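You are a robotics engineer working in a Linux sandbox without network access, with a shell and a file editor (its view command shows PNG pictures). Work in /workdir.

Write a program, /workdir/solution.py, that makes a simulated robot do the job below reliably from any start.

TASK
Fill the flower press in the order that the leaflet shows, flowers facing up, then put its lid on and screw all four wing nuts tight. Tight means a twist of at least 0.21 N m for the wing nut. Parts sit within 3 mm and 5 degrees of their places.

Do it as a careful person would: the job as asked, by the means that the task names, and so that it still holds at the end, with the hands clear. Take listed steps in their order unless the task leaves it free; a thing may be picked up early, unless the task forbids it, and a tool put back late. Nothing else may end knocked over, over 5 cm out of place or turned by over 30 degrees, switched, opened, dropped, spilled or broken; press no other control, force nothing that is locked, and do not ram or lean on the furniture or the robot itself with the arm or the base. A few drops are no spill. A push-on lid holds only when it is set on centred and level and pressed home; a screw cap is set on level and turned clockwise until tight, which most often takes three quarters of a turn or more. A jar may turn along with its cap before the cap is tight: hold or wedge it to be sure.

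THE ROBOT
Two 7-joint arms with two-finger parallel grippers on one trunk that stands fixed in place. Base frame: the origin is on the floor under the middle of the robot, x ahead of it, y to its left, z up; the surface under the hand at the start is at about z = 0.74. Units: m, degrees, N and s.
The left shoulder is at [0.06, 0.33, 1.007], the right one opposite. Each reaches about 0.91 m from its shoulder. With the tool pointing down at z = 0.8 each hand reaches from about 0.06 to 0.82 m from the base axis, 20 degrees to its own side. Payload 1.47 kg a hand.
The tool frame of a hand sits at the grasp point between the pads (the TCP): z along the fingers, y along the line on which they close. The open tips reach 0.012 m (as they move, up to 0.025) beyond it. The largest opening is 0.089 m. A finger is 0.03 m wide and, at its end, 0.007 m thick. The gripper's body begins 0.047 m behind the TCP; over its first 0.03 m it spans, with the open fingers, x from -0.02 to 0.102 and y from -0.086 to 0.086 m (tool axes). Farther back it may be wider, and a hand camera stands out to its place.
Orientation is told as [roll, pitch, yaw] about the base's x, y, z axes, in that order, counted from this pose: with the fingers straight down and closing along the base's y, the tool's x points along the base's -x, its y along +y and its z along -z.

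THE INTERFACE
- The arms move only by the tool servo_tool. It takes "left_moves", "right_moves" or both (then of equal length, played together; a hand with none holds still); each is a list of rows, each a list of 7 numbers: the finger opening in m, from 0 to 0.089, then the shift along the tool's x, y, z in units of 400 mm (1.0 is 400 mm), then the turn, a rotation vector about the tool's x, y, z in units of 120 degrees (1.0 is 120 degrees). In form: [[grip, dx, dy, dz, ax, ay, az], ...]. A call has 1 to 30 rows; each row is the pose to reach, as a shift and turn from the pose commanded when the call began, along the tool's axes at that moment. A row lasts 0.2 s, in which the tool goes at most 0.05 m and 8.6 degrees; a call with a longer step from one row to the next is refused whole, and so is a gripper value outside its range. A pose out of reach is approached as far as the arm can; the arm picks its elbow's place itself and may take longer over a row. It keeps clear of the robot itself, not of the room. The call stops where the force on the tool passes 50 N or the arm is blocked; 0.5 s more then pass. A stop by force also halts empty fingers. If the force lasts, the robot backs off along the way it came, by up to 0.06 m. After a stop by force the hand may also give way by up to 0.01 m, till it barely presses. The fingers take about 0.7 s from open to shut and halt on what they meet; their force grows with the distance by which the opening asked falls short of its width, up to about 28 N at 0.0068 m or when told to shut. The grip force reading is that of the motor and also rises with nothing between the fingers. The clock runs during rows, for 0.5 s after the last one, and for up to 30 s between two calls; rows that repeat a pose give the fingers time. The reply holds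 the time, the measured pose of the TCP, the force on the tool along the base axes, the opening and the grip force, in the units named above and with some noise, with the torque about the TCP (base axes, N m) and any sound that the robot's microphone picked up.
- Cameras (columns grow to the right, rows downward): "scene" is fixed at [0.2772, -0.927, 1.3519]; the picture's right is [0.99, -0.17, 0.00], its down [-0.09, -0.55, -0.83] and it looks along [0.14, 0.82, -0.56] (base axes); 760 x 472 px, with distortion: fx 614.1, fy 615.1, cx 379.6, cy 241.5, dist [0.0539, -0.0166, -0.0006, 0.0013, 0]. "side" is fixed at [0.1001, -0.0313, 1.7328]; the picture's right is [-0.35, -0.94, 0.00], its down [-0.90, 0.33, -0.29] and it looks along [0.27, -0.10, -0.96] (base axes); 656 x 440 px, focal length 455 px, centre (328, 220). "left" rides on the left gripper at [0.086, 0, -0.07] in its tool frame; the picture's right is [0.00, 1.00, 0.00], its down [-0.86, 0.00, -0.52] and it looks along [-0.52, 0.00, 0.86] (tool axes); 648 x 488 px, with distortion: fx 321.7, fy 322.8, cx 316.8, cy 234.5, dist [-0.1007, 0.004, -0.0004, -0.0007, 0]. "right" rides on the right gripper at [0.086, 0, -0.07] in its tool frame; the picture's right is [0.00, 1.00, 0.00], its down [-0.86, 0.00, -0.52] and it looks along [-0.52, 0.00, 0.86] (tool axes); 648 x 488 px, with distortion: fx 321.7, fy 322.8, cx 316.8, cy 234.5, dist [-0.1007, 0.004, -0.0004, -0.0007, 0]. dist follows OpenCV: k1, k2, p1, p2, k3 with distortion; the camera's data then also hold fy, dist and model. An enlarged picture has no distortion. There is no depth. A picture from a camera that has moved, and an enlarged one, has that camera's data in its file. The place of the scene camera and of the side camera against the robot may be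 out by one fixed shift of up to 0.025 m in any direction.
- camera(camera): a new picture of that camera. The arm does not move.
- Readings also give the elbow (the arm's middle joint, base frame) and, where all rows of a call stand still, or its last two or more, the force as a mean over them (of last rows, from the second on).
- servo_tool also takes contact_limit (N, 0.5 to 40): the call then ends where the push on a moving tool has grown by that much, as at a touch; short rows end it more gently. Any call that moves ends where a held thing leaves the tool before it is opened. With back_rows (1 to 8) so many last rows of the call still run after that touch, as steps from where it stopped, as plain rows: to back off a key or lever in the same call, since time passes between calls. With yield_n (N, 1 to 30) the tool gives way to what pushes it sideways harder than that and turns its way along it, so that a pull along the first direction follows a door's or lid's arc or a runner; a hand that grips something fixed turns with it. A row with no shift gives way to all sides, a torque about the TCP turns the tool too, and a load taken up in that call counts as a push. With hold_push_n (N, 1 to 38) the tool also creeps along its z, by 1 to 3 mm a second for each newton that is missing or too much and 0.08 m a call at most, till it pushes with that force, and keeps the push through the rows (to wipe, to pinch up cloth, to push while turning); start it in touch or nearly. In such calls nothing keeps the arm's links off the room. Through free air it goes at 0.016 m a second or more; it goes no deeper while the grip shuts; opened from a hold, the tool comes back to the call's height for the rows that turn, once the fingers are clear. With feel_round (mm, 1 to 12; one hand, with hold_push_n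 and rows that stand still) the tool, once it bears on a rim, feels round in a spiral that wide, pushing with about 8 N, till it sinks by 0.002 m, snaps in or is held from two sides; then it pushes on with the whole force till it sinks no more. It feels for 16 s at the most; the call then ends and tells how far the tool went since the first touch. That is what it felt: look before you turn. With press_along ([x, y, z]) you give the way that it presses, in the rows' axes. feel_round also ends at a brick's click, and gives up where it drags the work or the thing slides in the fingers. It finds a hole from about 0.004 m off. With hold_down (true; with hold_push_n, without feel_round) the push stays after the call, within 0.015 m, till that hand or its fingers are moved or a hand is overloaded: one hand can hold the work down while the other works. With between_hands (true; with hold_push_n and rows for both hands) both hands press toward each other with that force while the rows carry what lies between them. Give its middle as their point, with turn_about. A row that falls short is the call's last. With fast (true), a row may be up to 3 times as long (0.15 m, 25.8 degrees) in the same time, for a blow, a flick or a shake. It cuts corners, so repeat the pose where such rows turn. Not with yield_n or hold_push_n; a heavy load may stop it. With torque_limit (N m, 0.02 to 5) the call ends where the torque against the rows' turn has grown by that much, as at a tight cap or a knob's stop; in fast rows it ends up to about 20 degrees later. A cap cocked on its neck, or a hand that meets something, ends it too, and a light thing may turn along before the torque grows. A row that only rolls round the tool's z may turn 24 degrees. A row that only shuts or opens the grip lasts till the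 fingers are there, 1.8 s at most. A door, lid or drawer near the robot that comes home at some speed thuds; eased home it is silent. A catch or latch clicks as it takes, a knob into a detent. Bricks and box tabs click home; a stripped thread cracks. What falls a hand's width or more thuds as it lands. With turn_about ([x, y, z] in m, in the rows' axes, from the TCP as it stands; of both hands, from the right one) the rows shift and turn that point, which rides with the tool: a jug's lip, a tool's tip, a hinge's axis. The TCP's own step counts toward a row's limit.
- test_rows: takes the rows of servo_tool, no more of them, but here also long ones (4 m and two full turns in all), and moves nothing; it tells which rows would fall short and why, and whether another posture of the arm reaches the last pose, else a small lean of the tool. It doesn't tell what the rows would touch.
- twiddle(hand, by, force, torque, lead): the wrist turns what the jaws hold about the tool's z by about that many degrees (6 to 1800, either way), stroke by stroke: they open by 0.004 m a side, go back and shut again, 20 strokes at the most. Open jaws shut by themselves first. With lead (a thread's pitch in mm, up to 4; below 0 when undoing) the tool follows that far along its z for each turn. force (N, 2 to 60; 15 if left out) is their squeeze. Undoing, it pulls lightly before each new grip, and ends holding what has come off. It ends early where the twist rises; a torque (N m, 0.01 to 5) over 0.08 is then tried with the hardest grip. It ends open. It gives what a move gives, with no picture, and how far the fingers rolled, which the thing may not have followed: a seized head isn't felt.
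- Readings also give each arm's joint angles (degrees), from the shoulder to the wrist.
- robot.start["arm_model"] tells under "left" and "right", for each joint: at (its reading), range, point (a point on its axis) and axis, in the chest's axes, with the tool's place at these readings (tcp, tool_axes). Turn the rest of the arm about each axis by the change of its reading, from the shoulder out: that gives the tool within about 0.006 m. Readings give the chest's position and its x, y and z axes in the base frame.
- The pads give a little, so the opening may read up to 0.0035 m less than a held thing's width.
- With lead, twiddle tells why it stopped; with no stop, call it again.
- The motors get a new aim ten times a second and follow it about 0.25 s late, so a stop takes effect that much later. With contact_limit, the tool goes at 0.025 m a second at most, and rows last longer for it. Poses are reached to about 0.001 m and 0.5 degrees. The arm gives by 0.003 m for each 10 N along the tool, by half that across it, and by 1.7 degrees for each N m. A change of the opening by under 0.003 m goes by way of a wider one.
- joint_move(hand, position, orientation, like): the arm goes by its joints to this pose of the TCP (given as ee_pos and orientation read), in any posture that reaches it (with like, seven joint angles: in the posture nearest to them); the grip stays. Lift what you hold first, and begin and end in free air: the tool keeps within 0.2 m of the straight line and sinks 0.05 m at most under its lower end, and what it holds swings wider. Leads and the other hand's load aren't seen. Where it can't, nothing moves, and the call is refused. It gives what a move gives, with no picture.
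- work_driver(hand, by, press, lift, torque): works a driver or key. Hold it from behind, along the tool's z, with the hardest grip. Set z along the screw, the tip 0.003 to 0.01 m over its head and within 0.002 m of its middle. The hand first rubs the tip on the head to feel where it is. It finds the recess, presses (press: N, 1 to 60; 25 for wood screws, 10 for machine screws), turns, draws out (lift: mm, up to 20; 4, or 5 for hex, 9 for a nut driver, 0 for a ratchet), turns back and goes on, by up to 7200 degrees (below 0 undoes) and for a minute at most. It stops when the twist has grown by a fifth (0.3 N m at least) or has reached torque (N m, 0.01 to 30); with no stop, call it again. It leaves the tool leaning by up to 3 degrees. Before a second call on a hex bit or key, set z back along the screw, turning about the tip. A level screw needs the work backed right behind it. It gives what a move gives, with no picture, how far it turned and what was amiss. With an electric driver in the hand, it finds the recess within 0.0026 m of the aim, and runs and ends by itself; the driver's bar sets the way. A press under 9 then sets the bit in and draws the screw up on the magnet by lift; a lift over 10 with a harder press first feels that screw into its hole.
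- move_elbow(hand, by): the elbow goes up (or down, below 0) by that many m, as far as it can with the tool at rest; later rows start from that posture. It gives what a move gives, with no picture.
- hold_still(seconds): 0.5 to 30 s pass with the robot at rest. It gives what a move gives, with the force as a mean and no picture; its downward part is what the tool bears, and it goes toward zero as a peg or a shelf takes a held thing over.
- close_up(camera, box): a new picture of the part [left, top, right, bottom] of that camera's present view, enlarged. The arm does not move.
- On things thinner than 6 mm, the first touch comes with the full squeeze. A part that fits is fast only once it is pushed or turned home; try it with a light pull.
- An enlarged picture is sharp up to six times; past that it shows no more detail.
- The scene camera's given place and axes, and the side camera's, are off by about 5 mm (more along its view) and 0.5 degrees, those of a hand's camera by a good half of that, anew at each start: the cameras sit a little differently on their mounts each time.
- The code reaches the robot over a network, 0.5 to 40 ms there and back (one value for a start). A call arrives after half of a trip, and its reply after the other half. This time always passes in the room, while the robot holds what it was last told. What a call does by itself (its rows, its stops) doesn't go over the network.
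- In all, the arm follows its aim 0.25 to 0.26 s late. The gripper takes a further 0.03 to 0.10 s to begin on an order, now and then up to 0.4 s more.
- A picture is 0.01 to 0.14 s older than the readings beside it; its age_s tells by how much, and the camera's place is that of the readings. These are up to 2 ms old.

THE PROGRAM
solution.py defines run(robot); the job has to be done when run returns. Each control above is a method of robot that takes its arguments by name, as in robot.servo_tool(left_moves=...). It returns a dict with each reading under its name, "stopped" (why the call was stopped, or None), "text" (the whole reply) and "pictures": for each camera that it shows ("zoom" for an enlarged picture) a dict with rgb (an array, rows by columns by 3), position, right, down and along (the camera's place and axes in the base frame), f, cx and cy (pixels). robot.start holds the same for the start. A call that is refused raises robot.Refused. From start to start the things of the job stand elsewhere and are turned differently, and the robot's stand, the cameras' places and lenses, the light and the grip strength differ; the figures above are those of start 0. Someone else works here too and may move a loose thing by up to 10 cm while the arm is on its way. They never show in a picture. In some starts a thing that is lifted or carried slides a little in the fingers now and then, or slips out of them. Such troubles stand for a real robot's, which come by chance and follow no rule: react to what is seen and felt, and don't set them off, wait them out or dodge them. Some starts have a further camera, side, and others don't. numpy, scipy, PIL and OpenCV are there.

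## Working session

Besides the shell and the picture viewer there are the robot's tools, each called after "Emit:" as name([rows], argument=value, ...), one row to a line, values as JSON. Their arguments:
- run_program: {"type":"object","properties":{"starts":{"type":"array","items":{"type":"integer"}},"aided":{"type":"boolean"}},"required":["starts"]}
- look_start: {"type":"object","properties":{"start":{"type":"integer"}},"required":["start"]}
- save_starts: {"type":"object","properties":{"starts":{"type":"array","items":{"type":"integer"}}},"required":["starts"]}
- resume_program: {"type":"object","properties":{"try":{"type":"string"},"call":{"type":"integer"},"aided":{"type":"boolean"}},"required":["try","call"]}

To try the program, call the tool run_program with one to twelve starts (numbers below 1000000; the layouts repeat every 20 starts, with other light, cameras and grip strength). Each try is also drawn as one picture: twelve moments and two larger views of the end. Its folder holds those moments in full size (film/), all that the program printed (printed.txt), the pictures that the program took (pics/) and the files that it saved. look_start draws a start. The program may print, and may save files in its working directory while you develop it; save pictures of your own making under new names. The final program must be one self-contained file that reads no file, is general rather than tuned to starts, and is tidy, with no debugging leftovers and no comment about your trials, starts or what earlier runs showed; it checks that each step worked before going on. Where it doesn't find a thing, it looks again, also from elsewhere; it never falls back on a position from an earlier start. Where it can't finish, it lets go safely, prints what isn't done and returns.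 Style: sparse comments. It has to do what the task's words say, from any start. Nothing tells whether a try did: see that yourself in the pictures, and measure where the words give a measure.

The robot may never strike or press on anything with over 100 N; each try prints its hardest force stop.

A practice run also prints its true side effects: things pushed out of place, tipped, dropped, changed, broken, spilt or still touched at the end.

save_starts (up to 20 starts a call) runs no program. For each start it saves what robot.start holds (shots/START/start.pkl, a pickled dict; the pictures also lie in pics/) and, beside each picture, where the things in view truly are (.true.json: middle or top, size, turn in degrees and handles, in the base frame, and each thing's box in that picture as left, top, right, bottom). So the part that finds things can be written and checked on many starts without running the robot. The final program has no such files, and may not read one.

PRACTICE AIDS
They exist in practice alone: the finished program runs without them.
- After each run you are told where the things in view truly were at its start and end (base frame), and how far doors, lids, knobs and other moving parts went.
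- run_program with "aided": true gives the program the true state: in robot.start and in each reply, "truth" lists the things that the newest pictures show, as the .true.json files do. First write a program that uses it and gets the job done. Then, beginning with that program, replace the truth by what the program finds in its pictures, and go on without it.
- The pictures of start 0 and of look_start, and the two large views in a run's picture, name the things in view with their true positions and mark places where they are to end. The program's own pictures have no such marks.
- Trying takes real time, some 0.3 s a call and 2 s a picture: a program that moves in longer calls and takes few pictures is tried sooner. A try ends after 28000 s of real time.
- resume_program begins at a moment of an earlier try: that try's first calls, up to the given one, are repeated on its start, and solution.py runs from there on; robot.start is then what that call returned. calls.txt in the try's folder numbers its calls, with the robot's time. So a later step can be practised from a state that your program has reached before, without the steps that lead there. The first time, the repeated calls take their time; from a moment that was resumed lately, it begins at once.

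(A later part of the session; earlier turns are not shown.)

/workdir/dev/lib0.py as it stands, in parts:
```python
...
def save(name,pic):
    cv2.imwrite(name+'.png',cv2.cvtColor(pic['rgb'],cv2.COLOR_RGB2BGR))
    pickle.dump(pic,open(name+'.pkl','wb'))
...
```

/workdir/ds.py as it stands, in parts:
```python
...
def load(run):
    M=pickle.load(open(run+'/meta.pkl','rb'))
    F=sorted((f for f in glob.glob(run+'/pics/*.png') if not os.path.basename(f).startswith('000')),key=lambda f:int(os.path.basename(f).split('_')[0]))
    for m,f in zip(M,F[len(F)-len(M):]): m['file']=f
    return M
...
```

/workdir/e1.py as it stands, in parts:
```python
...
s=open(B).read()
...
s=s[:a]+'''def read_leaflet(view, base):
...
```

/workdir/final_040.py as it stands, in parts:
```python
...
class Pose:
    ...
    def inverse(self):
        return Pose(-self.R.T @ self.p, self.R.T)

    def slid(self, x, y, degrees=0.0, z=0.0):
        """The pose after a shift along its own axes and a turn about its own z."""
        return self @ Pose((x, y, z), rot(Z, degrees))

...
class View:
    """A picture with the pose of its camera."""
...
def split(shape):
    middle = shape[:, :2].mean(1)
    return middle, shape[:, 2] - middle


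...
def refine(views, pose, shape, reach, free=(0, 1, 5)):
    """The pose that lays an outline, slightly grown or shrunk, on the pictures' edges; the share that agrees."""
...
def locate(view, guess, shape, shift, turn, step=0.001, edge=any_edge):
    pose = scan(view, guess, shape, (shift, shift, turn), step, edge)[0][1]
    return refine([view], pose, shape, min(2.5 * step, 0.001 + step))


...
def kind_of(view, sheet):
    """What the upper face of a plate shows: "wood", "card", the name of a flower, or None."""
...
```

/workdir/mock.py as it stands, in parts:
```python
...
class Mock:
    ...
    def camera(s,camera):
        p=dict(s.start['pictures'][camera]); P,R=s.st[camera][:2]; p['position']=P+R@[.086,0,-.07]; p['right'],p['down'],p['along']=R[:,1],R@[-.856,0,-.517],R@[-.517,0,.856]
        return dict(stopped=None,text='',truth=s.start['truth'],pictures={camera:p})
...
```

View /workdir/runs/040_start275/film.png

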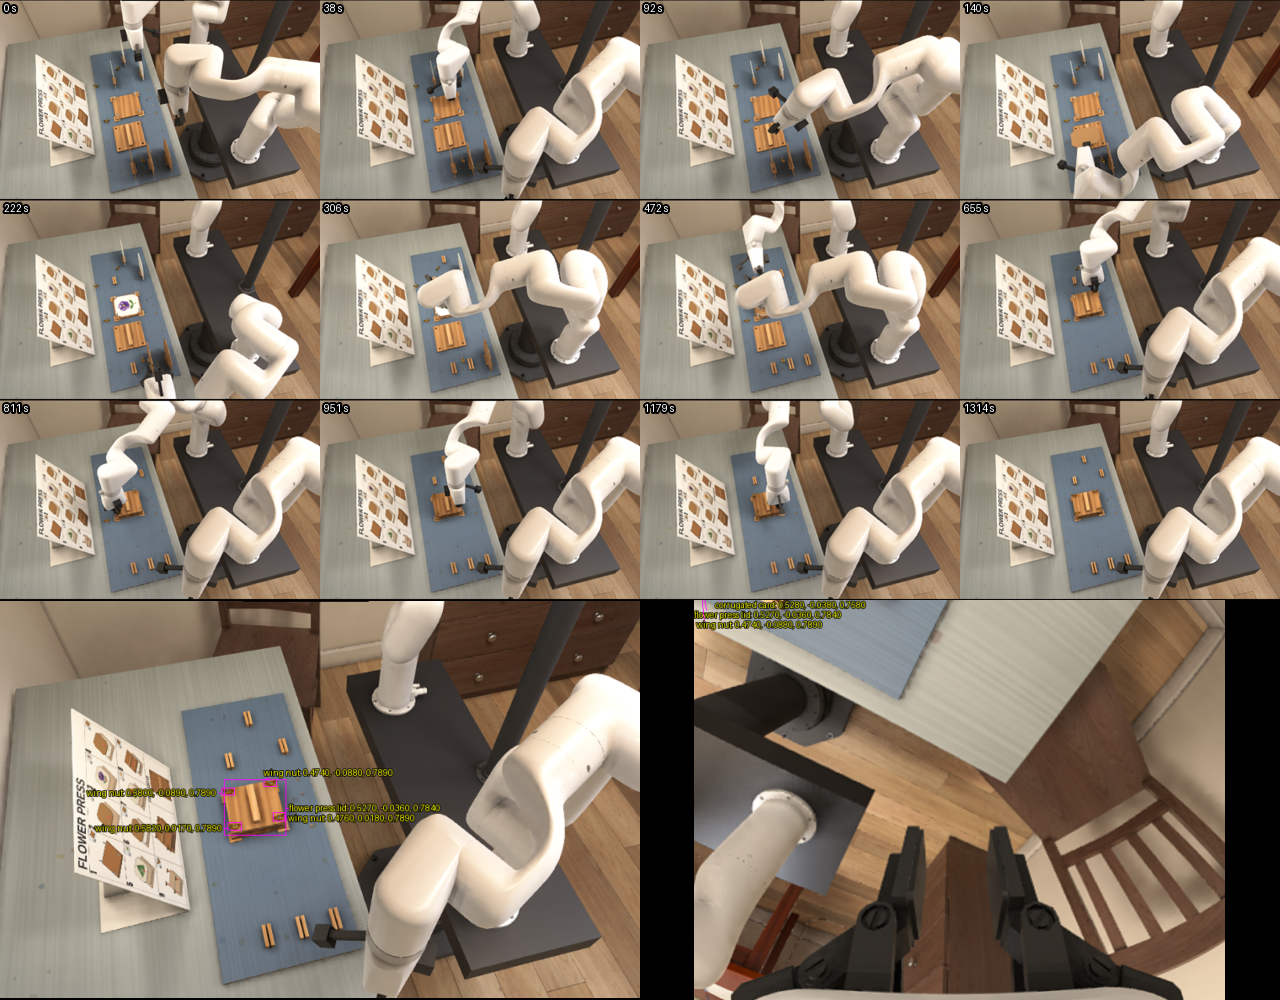

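```bash
cd /workdir && ls runs/040_start275/pics | head -8; cat runs/040_start275/pics/$(ls runs/040_start275/pics | grep json | sed -n 30p); cat > mo.py <<'E'
import sys,glob,json,numpy as np
from PIL import Image
import importlib.util
sp=importlib.util.spec_from_file_location('s','final_040.py'); S=importlib.util.module_from_spec(sp); sp.loader.exec_module(S)
from multiprocessing import Pool
def one(d):
    out=[]
    for f in sorted(glob.glob(d+'/pics/*.json')):
        j=json.load(open(f))
        if 'position' not in j or j['along'][2]>-0.99 or abs(j['position'][2]-1.027)>0.01 or not 520<j['f']<680: continue
        j['rgb']=np.array(Image.open(f[:-5]+'.png').convert('RGB'))
        v=S.View(j); c=v.camera.p+v.camera.R[:,2]*(v.camera.p[2]-0.757)/-v.camera.R[2,2]
        base,a=S.locate(v,S.Pose(c),S.BOLT_TIPS,0.008,2.5,0.0005)
        base,a=S.refine([v],base,S.BOLT_TIPS,0.0015,(0,1,2,5))
        if a<0.5: continue
        best=max(((*S.locate(v,base@S.Pose(z*S.Z),S.SHEET,0.005,6,0.0005),z) for z in (0.015,)),key=lambda t:t[1])
        if best[1]<0.72: continue
        k=S.kind_of(v,best[0]); o=base.inverse()@best[0]
        if k=='marigold': out.append('%s:%.1f,%.1f|%.1f'%(f.split('/')[-1][:3],*(o.p[:2]*1000),o.yaw))
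    return d[5:]+'  '+'  '.join(out)
with Pool(4) as p:
    for l in p.map(one,sorted(sum((glob.glob('runs/%s_*'%r) for r in sys.argv[1:]),[]))): print(l)
E
time python3 mo.py 040 036 2>&1 | grep -v Warn
```

```text
000_left.json
000_left.png
000_right.json
000_right.png
000_scene.json
000_scene.png
000_side.json
000_side.png
{"position": [0.3081, 0.2242, 1.1169], "right": [-0.2989, 0.9392, -0.1688], "down": [0.7032, 0.3364, 0.6264], "along": [0.6451, 0.0685, -0.761], "f": 400.2, "cx": 326.7, "cy": 336.2, "age_s": 0.049}036_start252  
036_start253  
036_start254  
036_start255  
036_start256  
036_start257  
036_start258  
036_start259  
036_start260  
036_start261  
036_start262  
036_start263  
040_start264  
040_start265  
040_start266  
040_start267  
040_start268  
040_start269  
040_start270  
040_start271  
040_start272  
040_start273  
040_start274  
040_start275  
real	0m1.790s
user	0m0.752s
sys	0m0.208s
```

```bash
cd /workdir && python3 - <<'E'
import glob,json
for f in sorted(glob.glob('runs/040_start275/pics/*.json')):
    j=json.load(open(f))
    if j['along'][2]<-0.99: print(f[-16:],j['position'],j['f'])
E
```

```text
cs/025_zoom.json [0.5044, 0.0442, 1.0974] 817.0
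```

```bash
cd /workdir && python3 - <<'E'
import glob,json
for f in sorted(glob.glob('runs/040_start275/pics/*.json'))[20:60]:
    j=json.load(open(f))
    print(f[-14:],j['position'],j['along'],j['f'],j['cx'],j['cy'])
E
```

```text
/070_zoom.json [0.4696, -0.0189, 1.0115] [0.1449, 0.6277, -0.7649] 643.8 330.7 379.9
/075_zoom.json [0.3114, -0.2939, 1.1194] [0.628, -0.1068, -0.7708] 399.8 326.8 337.7
/080_zoom.json [0.3078, 0.2239, 1.1153] [0.6495, 0.0658, -0.7575] 398.7 324.2 336.9
/082_zoom.json [0.3078, 0.224, 1.1154] [0.6495, 0.0662, -0.7575] 398.7 324.2 336.9
/094_zoom.json [0.4791, -0.1733, 1.0937] [0.3295, 0.3676, -0.8696] 547.2 326.8 363.5
/110_zoom.json [0.5296, -0.0345, 1.0273] [-0.1432, -0.129, -0.9812] 553.0 325.8 363.7
/112_zoom.json [0.3105, -0.2961, 1.1199] [0.6293, -0.1073, -0.7698] 400.8 324.2 338.8
/125_zoom.json [0.4787, 0.1014, 1.0906] [0.3397, -0.3918, -0.855] 542.6 325.7 359.0
/139_zoom.json [0.5289, -0.0363, 1.0267] [-0.1286, 0.1426, -0.9814] 553.0 325.8 361.8
/141_zoom.json [0.3081, 0.2242, 1.1169] [0.6451, 0.0685, -0.761] 400.2 326.7 336.2
/153_zoom.json [0.4796, -0.1731, 1.0948] [0.3301, 0.3716, -0.8677] 545.5 327.8 362.2
/168_zoom.json [0.5297, -0.0351, 1.0293] [-0.1429, -0.1309, -0.981] 557.0 327.9 362.4
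/170_zoom.json [0.3095, -0.2945, 1.1197] [0.6273, -0.1087, -0.7711] 401.9 325.1 338.8
/182_zoom.json [0.4759, 0.0999, 1.095] [0.3457, -0.3894, -0.8537] 542.4 321.9 359.1
/195_zoom.json [0.5286, -0.036, 1.0262] [-0.1324, 0.1407, -0.9812] 551.4 326.7 361.5
/197_zoom.json [0.3101, 0.2238, 1.1187] [0.648, 0.064, -0.7589] 400.8 322.5 338.8
/208_zoom.json [0.4812, -0.1742, 1.0975] [0.3292, 0.3696, -0.8689] 543.3 326.8 365.7
/223_zoom.json [0.5298, -0.0349, 1.0278] [-0.1473, -0.1275, -0.9809] 553.0 323.7 363.6
/225_zoom.json [0.3088, -0.2947, 1.1176] [0.6315, -0.1097, -0.7675] 398.7 325.9 337.5
/236_zoom.json [0.478, 0.1012, 1.098] [0.3438, -0.3924, -0.8532] 543.8 320.7 362.3
/249_zoom.json [0.5289, -0.0364, 1.0255] [-0.1336, 0.1441, -0.9805] 551.2 326.9 362.5
/254_zoom.json [0.31, -0.2944, 1.1195] [0.6314, -0.1083, -0.7678] 400.8 325.9 338.6
/256_zoom.json [0.2703, -0.2552, 1.0984] [0.7267, -0.1718, -0.6652] 411.4 326.9 340.2
/258_zoom.json [0.3589, -0.3549, 1.1177] [0.5028, 0.0283, -0.864] 376.8 322.4 322.5
261_right.json [0.509, -0.2847, 1.1688] [-0.0536, -0.1629, -0.9852] 321.7 316.8 234.5
263_right.json [0.3894, -0.2848, 1.1586] [0.3946, -0.1768, -0.9017] 321.7 316.8 234.5
265_right.json [0.5096, -0.0346, 1.1695] [-0.0831, -0.1454, -0.9858] 321.7 316.8 234.5
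267_right.json [0.3899, -0.0342, 1.1598] [0.3555, -0.1859, -0.916] 321.7 316.8 234.5
/269_zoom.json [0.5242, -0.0374, 1.0759] [-0.1447, -0.1362, -0.9801] 395.6 321.7 335.1
/271_zoom.json [0.3736, -0.1188, 1.0374] [0.5819, 0.0942, -0.8078] 648.6 323.9 379.8
/273_zoom.json [0.4447, 0.112, 1.0382] [0.1583, -0.6326, -0.758] 648.6 326.3 379.6
/290_zoom.json [0.4814, 0.1014, 1.0956] [0.3421, -0.3928, -0.8537] 543.3 324.8 365.7
/302_zoom.json [0.5275, -0.0366, 1.0263] [-0.1292, 0.1477, -0.9805] 552.4 327.8 365.4
/327_zoom.json [0.5277, -0.035, 1.0225] [-0.1387, 0.1466, -0.9794] 542.9 328.8 368.5
/332_zoom.json [0.5291, -0.0343, 1.0288] [-0.1467, -0.1303, -0.9805] 556.7 321.8 364.4
/335_zoom.json [0.5493, 0.1333, 1.026] [-0.1149, -0.1523, -0.9817] 548.2 324.8 359.0
341_right.json [0.5301, -0.1204, 0.9166] [-0.0062, 0.5118, -0.859] 321.7 316.8 234.5
/347_zoom.json [0.5285, -0.0342, 1.0277] [-0.1478, -0.1327, -0.98] 550.7 324.8 367.0
/349_zoom.json [0.5288, -0.0332, 1.0276] [-0.1483, -0.1324, -0.98] 552.4 323.7 365.5
/355_left.json [0.4835, 0.2437, 1.1535] [-0.0114, 0.1889, -0.9819] 321.7 316.8 234.5
```

```bash
cd /workdir && sed -i "s/j\['along'\]\[2\]>-0.99/j['along'][2]>-0.97/; s/c=v.camera.p+v.camera.R\[:,2\].*/c=np.array([*v.camera.p[:2],0.757])/" mo.py && time python3 mo.py 040 036 035 2>&1 | grep -v Warn
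```

```text
035_start220  296:-1.2,0.6|-0.5  322:0.3,-0.7|0.6
035_start222  240:0.0,2.1|1.4  265:0.1,0.0|0.1  272:0.3,-0.1|0.1
035_start224  251:-0.6,1.2|-0.2  276:0.1,-0.9|0.4  280:0.1,-1.0|0.4
035_start225  241:-1.1,0.7|-0.1  265:0.4,-0.2|-0.4  270:0.3,-0.3|-0.4
035_start226  278:-0.1,-1.5|0.2
035_start229  273:-0.9,1.1|0.1  297:0.5,0.1|0.0  302:0.4,0.1|0.0
035_start230  301:-0.5,-0.5|0.6
035_start231  246:-0.7,0.6|-0.2  271:-0.1,-0.4|0.0  276:-0.0,-0.4|0.0
035_start241  273:-1.1,0.7|-1.2  305:-0.1,-2.2|0.2  310:0.0,-2.1|0.2
035_start243  265:-0.2,0.0|-0.5
035_start247  270:-1.6,0.6|-1.0  296:-0.1,0.3|-0.2  300:0.0,0.2|-0.3
035_start248  296:-0.0,-0.2|-1.0  321:0.3,-0.2|0.1  326:0.4,-0.0|0.1
036_start252  271:-1.7,0.6|-0.2  296:0.3,-1.7|-0.0
036_start253  243:0.1,1.7|-0.6  269:-0.3,-1.6|-0.1  274:-0.1,-1.6|-0.2
036_start254  256:1.0,0.5|-2.5  281:-0.1,-2.1|-0.5
036_start255  250:0.1,1.8|0.4  277:-0.1,0.3|0.1  283:-0.2,0.3|0.1
036_start256  238:2.1,1.5|2.0  262:2.6,0.3|1.4  266:-0.1,-0.1|-0.3
036_start257  243:0.5,1.1|-3.4  271:-0.6,-0.7|-0.2
036_start258  280:0.2,0.2|0.3
036_start259  252:-1.6,0.1|-1.0  276:0.1,-1.6|-0.4  282:-0.1,-1.8|-0.4
036_start260  265:-0.3,1.5|-0.3  293:0.0,-0.9|0.2  300:-0.1,-0.9|0.2  311:-0.1,-0.9|0.2
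036_start261  524:-0.0,2.1|-0.1  526:-0.0,2.1|-0.0  531:0.0,2.1|-0.1
036_start262  269:-0.6,1.2|-2.2  295:0.4,0.2|-0.8
036_start263  250:-1.6,0.5|-0.2  276:0.2,-0.4|-0.6  282:0.3,-0.5|-0.6
040_start264  281:-1.5,0.7|-0.5  305:-0.1,-1.1|-0.1
040_start265  242:-1.4,0.6|-0.6  266:0.0,-0.3|0.3  271:-0.1,-0.3|0.4
040_start266  294:-1.7,0.2|-0.7  318:0.2,-0.4|0.1  323:0.2,-0.1|0.1
040_start267  280:-2.4,-2.7|-2.7  310:0.3,-1.4|-0.0
040_start268  263:-0.1,0.7|-0.3  288:-0.1,-1.0|-0.2  293:-0.1,-1.0|-0.3
040_start269  279:0.2,1.9|0.5  305:-0.1,-1.6|0.1  310:2.8,-1.6|1.8
040_start270  302:-0.0,2.1|-0.3
040_start271  268:-0.2,-1.4|-0.2
040_start272  242:-0.2,1.7|0.0  268:0.0,-0.4|0.3  273:-0.1,-0.4|0.3
040_start273  262:0.2,1.7|0.1  322:0.1,2.1|0.2  324:0.1,2.1|0.1  326:0.1,2.1|0.2  333:0.1,2.2|0.1
040_start274  246:-3.0,-0.2|-1.5  276:-0.3,-0.9|0.3
040_start275  332:-0.1,-1.4|-0.0
real	2m9.464s
user	4m10.891s
sys	0m1.722s
```

```bash
cd /workdir && cat > seq.py <<'E'
import sys,glob,json
for d in sorted(glob.glob('runs/%s_*'%sys.argv[1])):
    out=[]
    for f in sorted(glob.glob(d+'/pics/*.json'),key=lambda f:int(f.split('/')[-1].split('_')[0]))[:]:
        j=json.load(open(f)); n=int(f.split('/')[-1].split('_')[0]); z=j['position'][2]; F=j['f']; a=j['along'][2]
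        if n<36: continue
        if 'zoom' not in f: k='Lid' if z<1.0 else 'Wide'
        elif F>900: k='nut'
        elif a<-0.97 and 500<F<620 and abs(z-1.027)<.012: k='TOP'
        elif F<450 and a>-0.93: k='hold'
        elif 1.07<z and 480<F<620: k='hand' if z<1.15 else 'HANDOVER'
        else: k='near'
        if out and out[-1][0]==k: out[-1][2]+=1
        else: out.append([k,n,1])
    print(d[5:],' '.join('%s%s@%d'%(k,'x%d'%c if c>1 else '',n) for k,n,c in out)); print()
E
python3 seq.py 040
```

```text
040_start264 near@37 TOP@39 near@42 Widex3@53 nearx3@67 holdx3@77 hand@98 TOP@113 hold@115 hand@129 TOP@145 hold@147 hand@161 HANDOVER@169 hand@182 TOP@196 hold@201 hand@213 TOP@226 hold@229 hand@240 TOP@253 hold@255 hand@267 TOPx4@281 Lid@319 TOPx2@327 Widex3@333 nutx2@342 TOPx2@364 nutx2@381 TOP@399 Widex3@403 nutx2@415 TOPx2@441 nutx2@461 TOP@478 Widex3@483 nutx4@497 TOPx2@536 nutx2@554 TOP@574 Widex3@578 nutx2@586 TOPx2@611

040_start265 near@37 TOP@39 near@42 Widex3@52 nearx3@62 holdx3@73 hand@92 TOP@107 hold@109 hand@121 TOP@134 hold@137 hand@148 TOP@163 hold@165 hand@176 TOP@189 hold@192 hand@203 TOP@216 hold@218 hand@229 TOPx4@242 Lid@279 TOPx2@287 Widex3@293 nutx2@302 TOPx2@322 nutx2@340 TOPx2@360 nutx2@380 TOPx2@401 nutx2@418 TOPx2@439

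040_start266 TOP@38 near@40 Widex3@50 nearx3@60 holdx3@70 hand@90 TOP@105 hold@107 hand@119 TOP@132 hold@135 hand@146 TOP@160 hold@162 hand@173 HANDOVERx3@181 holdx3@190 Widex4@197 nearx3@206 hand@226 TOP@240 hold@244 hand@255 TOP@268 hold@270 hand@281 TOPx4@294 Lid@331 TOPx2@338 Widex3@344 nutx2@352 TOPx2@371 nutx2@390 TOPx2@410 nutx2@427 TOPx2@450 nutx2@469 TOPx2@490

040_start267 nearx2@41 TOP@46 near@48 Widex3@63 nearx3@75 holdx3@86 hand@110 TOP@126 hold@128 hand@142 TOP@159 hold@162 hand@177 TOP@191 hold@193 hand@207 TOP@221 hold@223 hand@237 TOP@253 hold@255 hand@267 TOPx4@280 Lid@319 TOPx2@328 Widex3@336 nutx2@348 TOPx2@369 nutx2@390 TOPx2@413 nutx2@433 TOPx2@458 nutx8@475 TOPx2@565

040_start268 TOP@37 near@39 Widex3@50 nearx3@61 holdx3@71 hand@91 TOP@106 hold@108 hand@120 TOP@133 hold@136 hand@147 TOP@160 hold@163 hand@174 TOP@187 hold@190 hand@201 HANDOVER@209 hand@222 TOP@235 hold@239 hand@250 TOPx4@263 Lid@301 TOPx2@307 Widex3@314 nutx2@323 TOP@341 Widex3@345 nutx2@354 TOPx2@376 nutx2@395 TOPx2@415 nutx6@432 TOPx2@496 nutx2@513 TOPx2@536

040_start269 near@37 TOP@39 near@42 Widex3@52 nearx3@62 holdx6@74 Widex2@101 nearx3@106 hand@128 TOP@143 hold@145 hand@156 TOP@170 hold@172 hand@183 TOP@196 hold@199 hand@211 TOP@226 hold@228 hand@241 TOP@253 hold@256 hand@266 TOPx4@279 Lid@320 TOPx2@327 Widex3@333 nutx6@341 TOP@397 Widex3@401 nutx2@411 TOPx2@434 nutx2@451 TOP@468 Widex3@473 nutx2@481 TOPx2@502 nutx2@519 TOPx2@541 nutx2@558 TOP@579 Widex3@584 nutx6@594 TOPx2@646

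040_start270 near@36 TOP@39 near@41 Widex3@48 nearx3@58 holdx3@73 hand@92 TOP@106 hold@109 hand@122 TOP@135 hold@138 hand@149 TOP@164 hold@166 hand@177 TOPx2@191 hold@219 hand@231 TOP@245 hold@247 hand@258 TOPx4@271 Lid@311 TOPx2@318 Widex3@325 nutx2@334 TOPx2@363 nutx2@381 TOPx2@402 nutx2@421 TOPx2@443 nutx2@461 TOPx2@482

040_start271 near@36 TOP@39 near@41 Widex3@47 nearx3@57 holdx3@68 hand@88 TOP@103 hold@105 hand@116 TOP@129 hold@132 hand@143 TOP@157 hold@159 hand@171 TOP@184 hold@186 hand@197 TOP@211 hold@213 hand@224 TOPx4@237 Lid@276 TOPx2@286 Widex3@292 nutx2@301 TOPx2@326 nutx2@345 TOPx2@367 nutx2@386 TOPx2@406 nutx2@424 TOPx2@443

040_start272 TOP@38 near@40 Widex3@51 nearx3@61 holdx3@71 hand@91 TOP@106 hold@108 hand@120 TOP@134 hold@136 hand@148 TOP@163 hold@165 hand@176 TOP@190 hold@192 hand@203 TOP@216 hold@218 hand@229 TOPx4@242 Lid@282 TOPx2@288 Widex3@294 nutx2@303 TOPx2@323 nutx4@343 TOPx2@384 nutx4@403 TOPx2@440 nutx2@458 TOPx2@477

040_start273 nearx2@37 TOP@42 near@45 Widex3@57 nearx3@70 holdx3@81 hand@100 TOP@116 hold@118 hand@131 TOP@146 hold@148 hand@160 TOP@175 hold@179 hand@192 TOP@207 hold@209 hand@220 TOP@235 hold@238 hand@249 TOP@262 holdx3@288 Widex4@295 nearx3@304 Widex2@315 TOPx5@322 Widex2@339 nearx3@344 TOP@354 Lid@361 TOPx2@369 Widex3@375 nutx2@385 TOPx2@406 nutx2@427 TOPx2@454 nutx2@471 TOPx2@493 nutx4@516 TOPx2@559

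040_start274 TOP@38 near@40 Widex3@46 nearx3@58 holdx3@71 hand@93 TOP@107 hold@109 hand@123 TOP@136 hold@139 hand@150 TOP@164 hold@166 hand@178 TOP@191 hold@193 hand@204 TOP@217 hold@220 hand@232 TOPx4@246 Lid@286 TOPx2@294 Widex3@301 nutx4@310 TOPx2@358 nutx4@376 TOPx2@417 nutx2@434 TOPx2@459 nutx2@479 TOPx2@498

040_start275 nearx2@36 TOP@41 near@43 Widex3@53 nearx3@65 holdx3@75 hand@94 TOP@110 hold@112 hand@125 TOP@139 hold@141 hand@153 TOP@168 hold@170 hand@182 TOP@195 hold@197 hand@208 TOP@223 hold@225 hand@236 TOP@249 holdx3@254 Widex4@261 nearx3@269 hand@290 TOPx4@302 Lid@341 TOPx2@347 Widex3@355 nutx2@363 TOPx2@384 nutx4@404 TOPx2@445 nutx2@463 TOPx2@483 nutx2@500 TOPx2@522
```

```bash
cd /workdir && sed -n '262,290p' runs/040_start273/calls.txt | tr '\n' ';'; ls runs/040_start273/pics | grep png | sed -n '33,60p' | tr '\n' ' '; cat > pk.py <<'E'
import sys,glob
from PIL import Image,ImageDraw
cols,w=int(sys.argv[1]),int(sys.argv[2]); ims=[]
for a in sys.argv[3:]:
    run,ns=a.split(':')
    for n in ns.split(','):
        f=glob.glob('runs/%s/pics/%03d_*.png'%(run.replace('_','_start'),int(n)))[0]
        im=Image.open(f).convert('RGB'); im=im.resize((w,w*3//4)); ImageDraw.Draw(im).text((4,4),run+' #'+n,fill=(255,255,0)); ims.append(im)
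h=w*3//4; o=Image.new('RGB',(cols*w,-(-len(ims)//cols)*h))
for i,im in enumerate(ims): o.paste(im,(i%cols*w,i//cols*h))
o.save('v/a.png')
E
python3 pk.py 4 400 040_273:262,322,333,335 040_275:236,249,269,290 040_266:173,181,183,206
```

```text
262 507.8 s close_up;263 510.5 s servo_tool;264 510.6 s close_up;265 513.1 s servo_tool;266 515.1 s hold_still;267 515.1 s close_up;268 519.8 s servo_tool;269 521.8 s hold_still;270 524.0 s joint_move;271 526.4 s servo_tool;272 526.4 s camera;273 529.0 s servo_tool;274 529.0 s camera;275 532.1 s servo_tool;276 534.1 s joint_move;277 537.1 s servo_tool;278 539.1 s hold_still;279 539.1 s close_up;280 540.7 s servo_tool;281 540.7 s close_up;282 542.3 s servo_tool;283 542.3 s close_up;284 544.2 s servo_tool;285 546.2 s hold_still;286 546.2 s close_up;287 548.0 s servo_tool;288 550.0 s hold_still;289 550.0 s close_up;290 552.8 s servo_tool;179_zoom.png 192_zoom.png 207_zoom.png 209_zoom.png 220_zoom.png 235_zoom.png 238_zoom.png 249_zoom.png 262_zoom.png 288_zoom.png 290_zoom.png 293_zoom.png 295_right.png 297_right.png 300_right.png 302_right.png 304_zoom.png 306_zoom.png 309_zoom.png 315_left.png 317_left.png 322_zoom.png 324_zoom.png 326_zoom.png 329_zoom.png 333_zoom.png 339_left.png 342_left.png Traceback (most recent call last):
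  File "/workdir/pk.py", line 7, in <module>
    f=glob.glob('runs/%s/pics/%03d_*.png'%(run.replace('_','_start'),int(n)))[0]
      ~~~~~~~~~~~~~~~~~~~~~~~~~~~~~~~~~~~~~~~~~~~~~~~~~~~~~~~~~~~~~~~~~~~~~~~^^^
IndexError: list index out of range
```

View /workdir/v/a.png

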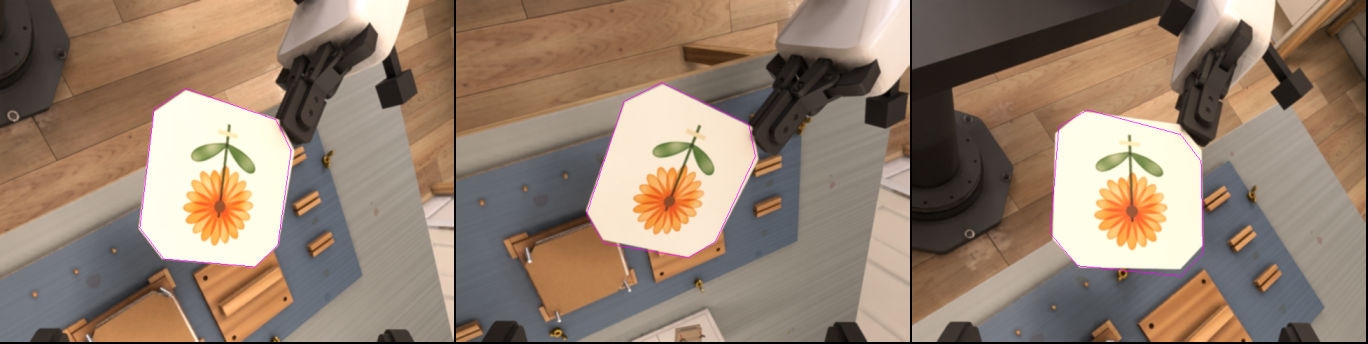

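```bash
cd /workdir && sed -n '236,262p' runs/040_start273/calls.txt | tr '\n' ';'; echo; ls runs/040_start266/pics | grep png | sed -n '28,46p' | tr '\n' ' '; echo; ls runs/040_start269/pics | grep png | sed -n '20,36p' | tr '\n' ' '; python3 pk.py 4 400 040_273:262,322,329,333 040_275:236,249,269,290 040_266:173,181,206 040_269:106
```

```text
236 465.4 s servo_tool;237 468.5 s servo_tool;238 470.4 s servo_tool;239 471.9 s servo_tool;240 473.9 s hold_still;241 475.5 s servo_tool;242 476.4 s servo_tool;243 477.9 s servo_tool;244 479.7 s servo_tool;245 486.2 s servo_tool;246 486.9 s servo_tool;247 486.9 s close_up;248 488.5 s servo_tool;249 488.5 s close_up;250 490.5 s servo_tool;251 490.5 s close_up;252 494.1 s servo_tool;253 494.1 s camera;254 496.5 s servo_tool;255 496.5 s camera;256 500.0 s servo_tool;257 502.0 s hold_still;258 502.0 s camera;259 504.3 s servo_tool;260 504.3 s camera;261 507.8 s servo_tool;262 507.8 s close_up;
119_zoom.png 132_zoom.png 135_zoom.png 146_zoom.png 160_zoom.png 162_zoom.png 173_zoom.png 181_zoom.png 184_zoom.png 186_zoom.png 190_zoom.png 193_zoom.png 195_zoom.png 197_right.png 199_right.png 201_right.png 203_right.png 206_zoom.png 208_zoom.png 
065_zoom.png 067_zoom.png 074_zoom.png 079_zoom.png 081_zoom.png 095_zoom.png 097_zoom.png 099_zoom.png 101_left.png 104_left.png 106_zoom.png 108_zoom.png 111_zoom.png 128_zoom.png 143_zoom.png 145_zoom.png 156_zoom.png 
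```

View /workdir/v/a.png

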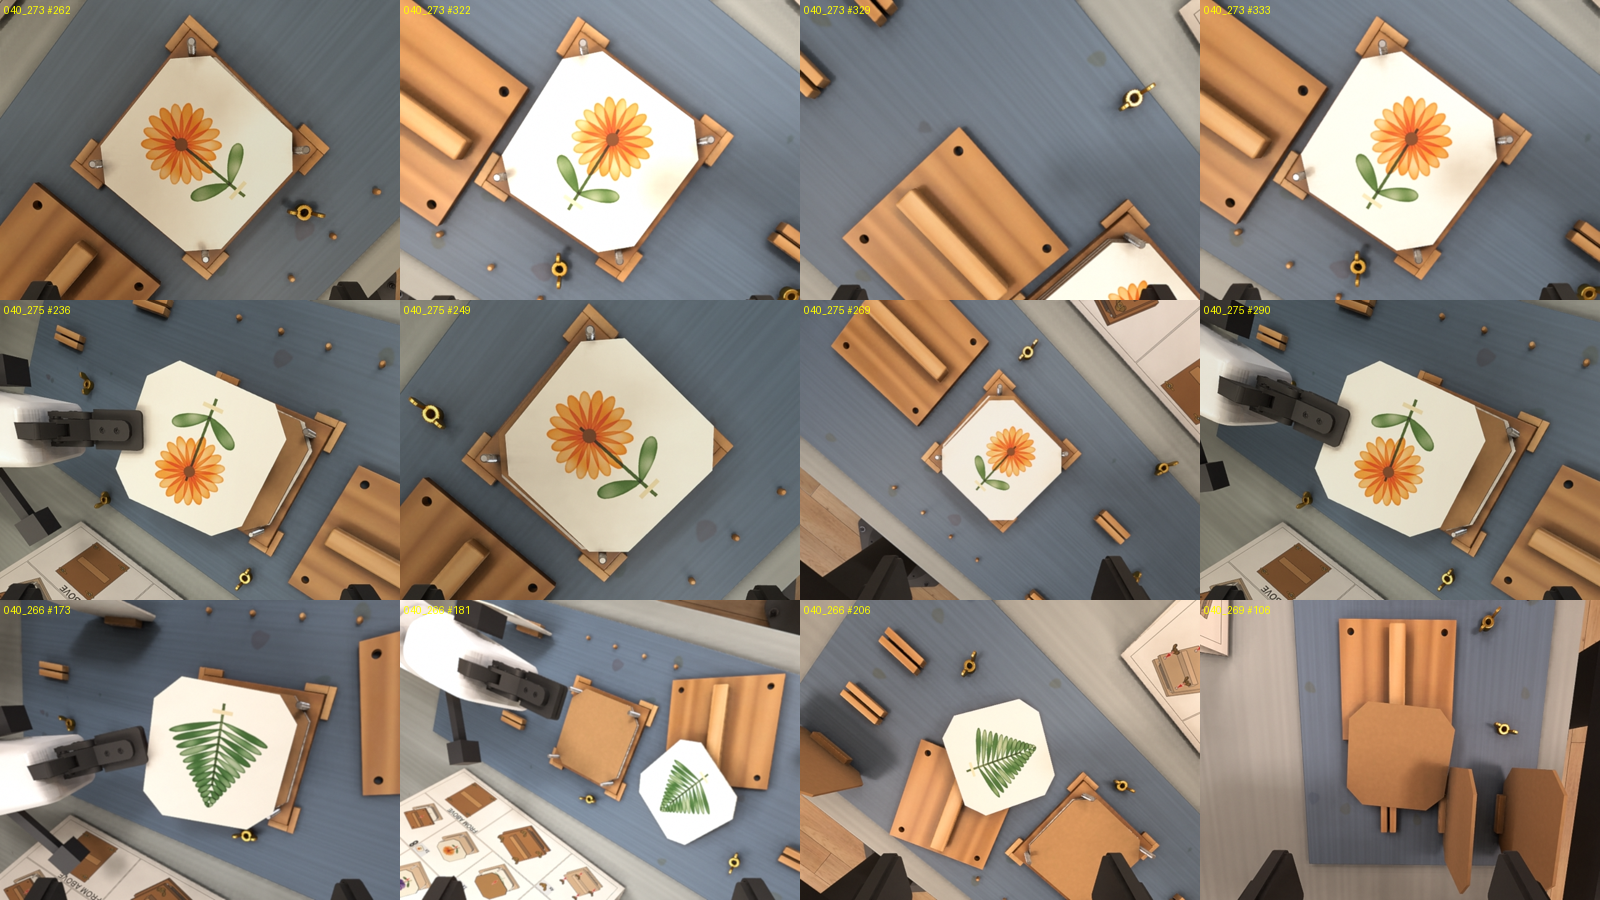

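```bash
cd /workdir && sed -n '218,248p' runs/040_start273/calls.txt | tr '\n' ';'; echo; ls runs/040_start273/film; python3 - <<'E'
import sys,glob,json,numpy as np
from PIL import Image
import importlib.util
sp=importlib.util.spec_from_file_location('s','final_040.py'); S=importlib.util.module_from_spec(sp); sp.loader.exec_module(S)
for n in (42,116,146,207,235,262,322,333):
    f=glob.glob('runs/040_start273/pics/%03d_*.json'%n)[0]; j=json.load(open(f)); j['rgb']=np.array(Image.open(f[:-5]+'.png').convert('RGB'))
    v=S.View(j); base,a=S.locate(v,S.Pose((0.58,-0.085,0.757)),S.BOLT_TIPS,0.012,2.5,0.0005)
    lid,b=S.locate(v,base.slid(0.02,0.16),S.RIM,0.04,10,0.002,S.wood_edge); o=base.inverse()@lid
    print(n,base.p.round(4),round(base.yaw,1),round(a,2),'lid',(o.p*1000).round(),round(o.yaw,1),round(b,2))
E
```

```text
218 426.8 s servo_tool;219 427.9 s servo_tool;220 431.1 s servo_tool;221 433.3 s joint_move;222 437.0 s servo_tool;223 437.0 s close_up;224 441.1 s servo_tool;225 442.5 s joint_move;226 446.4 s servo_tool;227 447.9 s servo_tool;228 450.8 s servo_tool;229 452.7 s servo_tool;230 454.3 s servo_tool;231 456.3 s hold_still;232 457.6 s servo_tool;233 460.5 s servo_tool;234 462.4 s servo_tool;235 464.1 s servo_tool;236 465.4 s servo_tool;237 468.5 s servo_tool;238 470.4 s servo_tool;239 471.9 s servo_tool;240 473.9 s hold_still;241 475.5 s servo_tool;242 476.4 s servo_tool;243 477.9 s servo_tool;244 479.7 s servo_tool;245 486.2 s servo_tool;246 486.9 s servo_tool;247 486.9 s close_up;248 488.5 s servo_tool;
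00_0s.png
01_39s.png
02_95s.png
03_143s.png
04_229s.png
05_318s.png
06_491s.png
07_682s.png
08_847s.png
09_994s.png
10_1225s.png
11_1402s.png
42 [ 0.5789 -0.0851  0.757 ] 1.7 0.4 lid [ 28. 163.   0.] -1.6 0.0
116 [ 0.5802 -0.0859  0.757 ] 0.2 0.96 lid [ 20. 164.   0.] 0.0 0.0
146 [ 0.5782 -0.0864  0.757 ] 2.4 0.52 lid [ 30. 165.   0.] -2.4 0.33
207 [ 0.5813 -0.0847  0.757 ] 0.2 0.54 lid [ 20. 165.   0.] -0.1 0.33
235 [ 0.5796 -0.0859  0.757 ] 0.3 0.98 lid [ 20. 164.   0.] 0.0 0.0
262 [ 0.5806 -0.0848  0.757 ] 0.2 0.52 lid [ 20. 165.   0.] -0.1 0.33
322 [ 0.5797 -0.0862  0.757 ] 0.3 0.96 lid [-14. 141.   0.] -1.1 0.33
333 [ 0.5798 -0.0862  0.757 ] 0.4 0.94 lid [-18. 142.   0.] -1.1 0.23
```

```bash
cd /workdir && python3 - <<'E'
import glob,json,numpy as np
for s in (264,267,268,269):
    d='runs/040_start%d'%s
    calls=[l.split() for l in open(d+'/calls.txt')]
    pc=[int(c[0]) for c in calls if c[3] in('camera','close_up')]
    fs=[f for f in sorted(glob.glob(d+'/pics/*.json')) if not f.split('/')[-1].startswith('000')]
    print(s,len(pc),len(fs))
    prev=None
    for k,(n,f) in enumerate(zip(pc,fs)):
        j=json.load(open(f))
        if j['f']>900 and n>100:
            nxt=pc[k+1]
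            if j['position'][2]>1.0: print('  ',f[-13:-10],'above',np.round(np.array(j['position'][:2])*1000),end=' ')
            else: print(' '.join('%s%.1f'%(calls[i][3][0],float(calls[i][1])-float(calls[i-1][1])) for i in range(n,nxt)))
E
python3 pk.py 5 320 040_264:381,415,461,497,554,586 040_268:323,354 040_269:341,411,451,481,558,594
```

```text
264 84 84
   342 above [ 425. -426.] s4.9 h2.0 s1.3 s1.0 s1.1 s1.1 s1.1 h1.1 s1.1 s5.2 s1.3 s1.1 s2.3 s1.8 s4.3 s1.3 s0.9 s4.8 c0.0
   381 above [596.  25.] s6.2 s1.4 s1.1 s1.1 s1.2 s0.9 s1.1 h1.1 s1.1 s2.4 s0.9 s1.5 s1.3 s2.8 c0.0
   415 above [598.  20.] s5.9 s1.3 s1.0 s1.1 s0.9 s1.2 h1.0 s1.1 s6.6 s1.3 s1.2 s1.1 s1.1 s1.2 s1.1 s2.3 s1.7 s4.3 s1.4 s0.9 s4.5 c0.1
   461 above [701. 142.] s4.4 j1.4 s3.5 s1.3 s1.0 s0.9 s1.1 s1.0 s1.5 s1.8 s3.7 j2.0 s2.7 c0.0
   497 above [661. 220.] s4.4 s1.3 s1.2 s1.1 s1.0 s1.1 h1.0 s1.2 s2.1 s2.8 s1.0 s1.3 s4.1 j1.9 s3.6 h2.0 c0.0
   516 above [534.  68.] s5.5 s1.4 s0.9 s0.9 s1.2 h1.0 s1.1 s5.8 s1.1 s2.0 s1.7 s4.4 s1.3 s0.7 h2.1 s4.7 c0.0
   554 above [ 716. -198.] s4.5 j1.2 s5.5 h2.0 s1.3 h2.0 s1.2 s0.9 s1.2 h1.0 s1.1 s1.1 s0.9 s1.6 s1.1 s5.1 c0.1
   586 above [ 715. -195.] s5.4 h2.1 j2.0 s5.5 s1.3 s1.2 s1.1 s1.3 s1.2 h1.0 s1.1 s6.6 s2.3 s1.1 s2.0 s1.7 s4.3 s1.4 s0.7 h2.0 s4.6 c0.0
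267 68 68
   348 above [570. -65.] s6.7 h2.0 s1.3 s1.1 s0.9 s1.2 h1.0 s1.1 s6.5 s0.9 s1.3 s2.5 s1.7 s4.3 s1.5 s0.7 s5.1 c0.0
   390 above [393.  93.] s4.3 s1.3 s1.2 s1.1 s1.2 s1.2 s1.2 h1.0 s1.1 s3.9 s1.3 s1.1 s2.7 s1.7 s4.4 s1.2 s0.7 s4.9 h2.0 c0.0
   433 above [358. 152.] s4.3 s1.3 h2.0 s1.1 s0.9 s1.1 h1.0 s1.1 s3.2 s1.3 s1.1 s1.1 s2.4 s1.7 s4.3 s0.9 s0.7 s5.3 c0.0
   475 above [312. 214.] s4.5 s1.3 s0.9 s1.1 s1.1 s0.9 s1.1 h1.0 s1.1 s4.5 h2.1 j2.5 s4.5 s3.1 s0.9 s1.3 s6.5 c0.0
   496 above [458. 140.] s5.2 j3.4 s4.8 h2.0 s2.1 h2.0 s0.9 s1.1 s1.1 s1.1 s1.1 h1.0 s1.1 s1.0 h2.0 s2.7 s0.9 s1.3 s3.9 c0.0
   519 above [438. 161.] s5.1 s1.3 s1.1 s1.1 s1.1 s1.1 s1.1 s1.4 s1.1 h1.0 s1.1 s3.3 s3.0 s0.9 s1.3 s4.0 c0.0
   538 above [437. 161.] s4.3 h2.0 s1.3 s0.9 s1.1 s1.1 s0.9 s1.1 h1.0 s1.1 s4.0 s1.1 s1.1 s1.1 s1.1 s2.3 s1.7 s4.3 s1.5 s0.7 h2.0 s5.0 h2.0 c0.0
268 74 74
   323 above [305.  88.] s5.8 s1.3 s0.9 s1.1 s1.4 s1.0 s1.1 h1.0 s1.1 s3.1 s0.9 s1.6 s1.7 s2.3 c0.1
   354 above [ 563. -273.] s7.9 s1.1 s1.3 s1.0 s1.1 s1.1 s1.2 h1.0 s1.1 s6.5 s2.2 s1.1 s2.5 s1.7 s4.4 s0.9 s0.7 s5.8 c0.0
   395 above [364.  -9.] s7.6 s1.3 s0.9 s0.9 s1.2 h1.0 s1.1 s6.6 s1.1 s1.3 s2.6 s1.8 s4.3 s0.9 s0.7 s5.6 c0.0
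   432 above [336.  87.] s4.5 s1.4 s1.1 s1.4 s1.0 s1.1 h1.0 s1.2 s3.9 j2.5 s4.3 s2.7 s1.6 s1.4 s3.1 c0.0
   451 above [415.  82.] s3.8 s1.3 s0.9 s1.1 s1.5 s0.9 s1.1 h1.0 s1.2 s3.5 s2.6 s0.9 s1.4 s3.5 c0.0
   469 above [415.  83.] s5.3 j2.6 s5.3 s1.4 s1.1 s1.1 s0.9 s1.2 h1.0 s1.1 s2.4 s1.3 s1.1 s1.1 s1.2 s1.1 s2.5 s1.7 s4.3 s0.9 h2.1 s0.7 s5.8 c0.0
   513 above [ 470. -518.] s6.0 s1.3 s1.2 s0.9 s1.1 h1.0 s1.2 s6.5 s1.3 s1.2 s1.1 s2.5 s1.7 s4.3 s1.0 s0.7 s3.1 j3.7 s2.6 c0.0
269 96 96
   341 above [257. 229.] s5.3 j3.6 s4.5 h2.0 s1.4 h2.0 s0.9 s1.1 s1.0 s1.1 h1.0 s1.1 s4.2 s2.8 s1.1 s1.3 s3.3 c0.1
   363 above [364. 170.] s3.9 s1.4 s0.9 s1.1 s1.1 s1.1 s1.1 h1.1 s1.1 s3.3 s2.9 s1.3 s1.3 s3.5 c0.1
   380 above [364. 173.] s6.2 s1.3 s1.2 s0.9 s1.1 h1.0 s1.1 s0.9 s1.7 s1.5 h2.0 s1.5 s4.1 c0.0
   411 above [348.  17.] s4.6 s1.3 s1.1 s1.0 s1.1 h1.0 s1.1 s4.0 s1.4 s1.1 s1.1 s1.1 s2.3 s1.7 s4.3 s1.2 s0.7 s5.9 c0.0
   451 above [ 347. -324.] s4.3 s1.3 s1.1 s1.2 s0.9 s1.1 h1.0 s1.2 s3.2 s0.9 s1.5 s1.1 s1.5 c0.0
   481 above [ 399. -222.] s6.3 s1.3 s1.1 s1.1 s1.0 s1.1 h1.0 s1.1 s6.5 s1.8 s1.3 s2.6 s1.8 s4.4 s1.5 s0.9 s5.7 c0.0
   519 above [321. 133.] s6.0 s1.4 s1.1 s0.9 s1.1 h1.0 s1.1 s4.9 h2.0 j3.6 s4.1 s1.3 s2.0 s1.7 s4.3 s1.0 s0.7 s6.1 c0.0
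   558 above [361. 175.] s6.7 s1.3 s1.1 s1.1 s1.2 s1.1 s0.9 s1.1 h1.0 s1.2 s2.0 s0.9 s1.5 s1.1 s3.4 c0.0
   594 above [352. 146.] s6.6 s1.3 s1.2 s1.1 s1.1 s1.1 h1.0 s1.1 s6.3 s2.4 s0.9 s1.3 s4.1 c0.0
   611 above [367. 154.] s5.1 s1.3 s0.9 s1.2 s0.9 s1.1 h1.1 s1.1 s3.3 s2.3 s0.9 s1.3 s4.2 c0.0
   627 above [364. 153.] s4.5 s1.4 s1.1 s0.9 s1.1 h1.0 s1.2 s3.6 s1.3 s2.4 s1.7 s4.3 s1.4 s0.7 s5.5 c0.0
```

View /workdir/v/a.png

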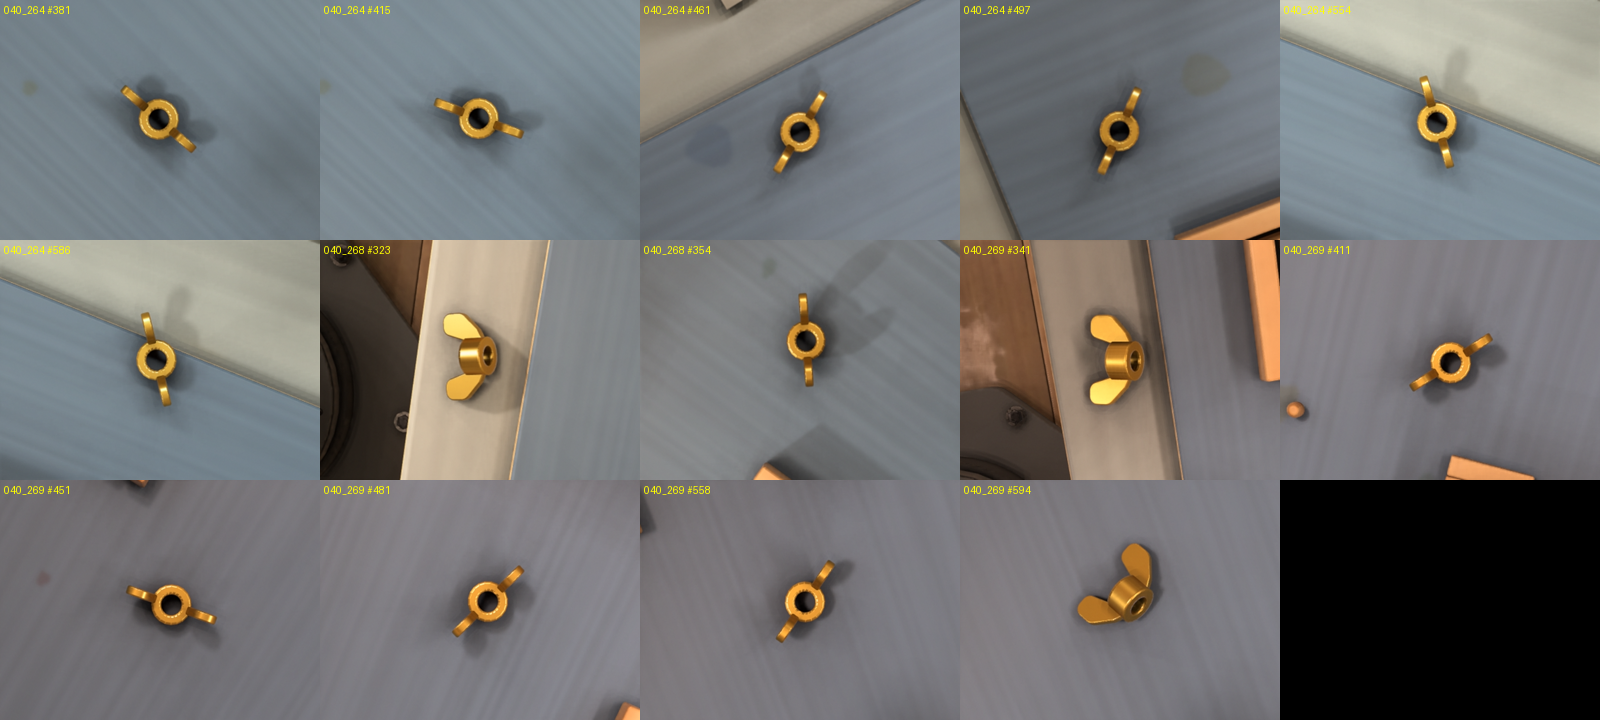

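```bash
cd /workdir && cmp solution.py final_040.py && echo same
```

```text
same
```

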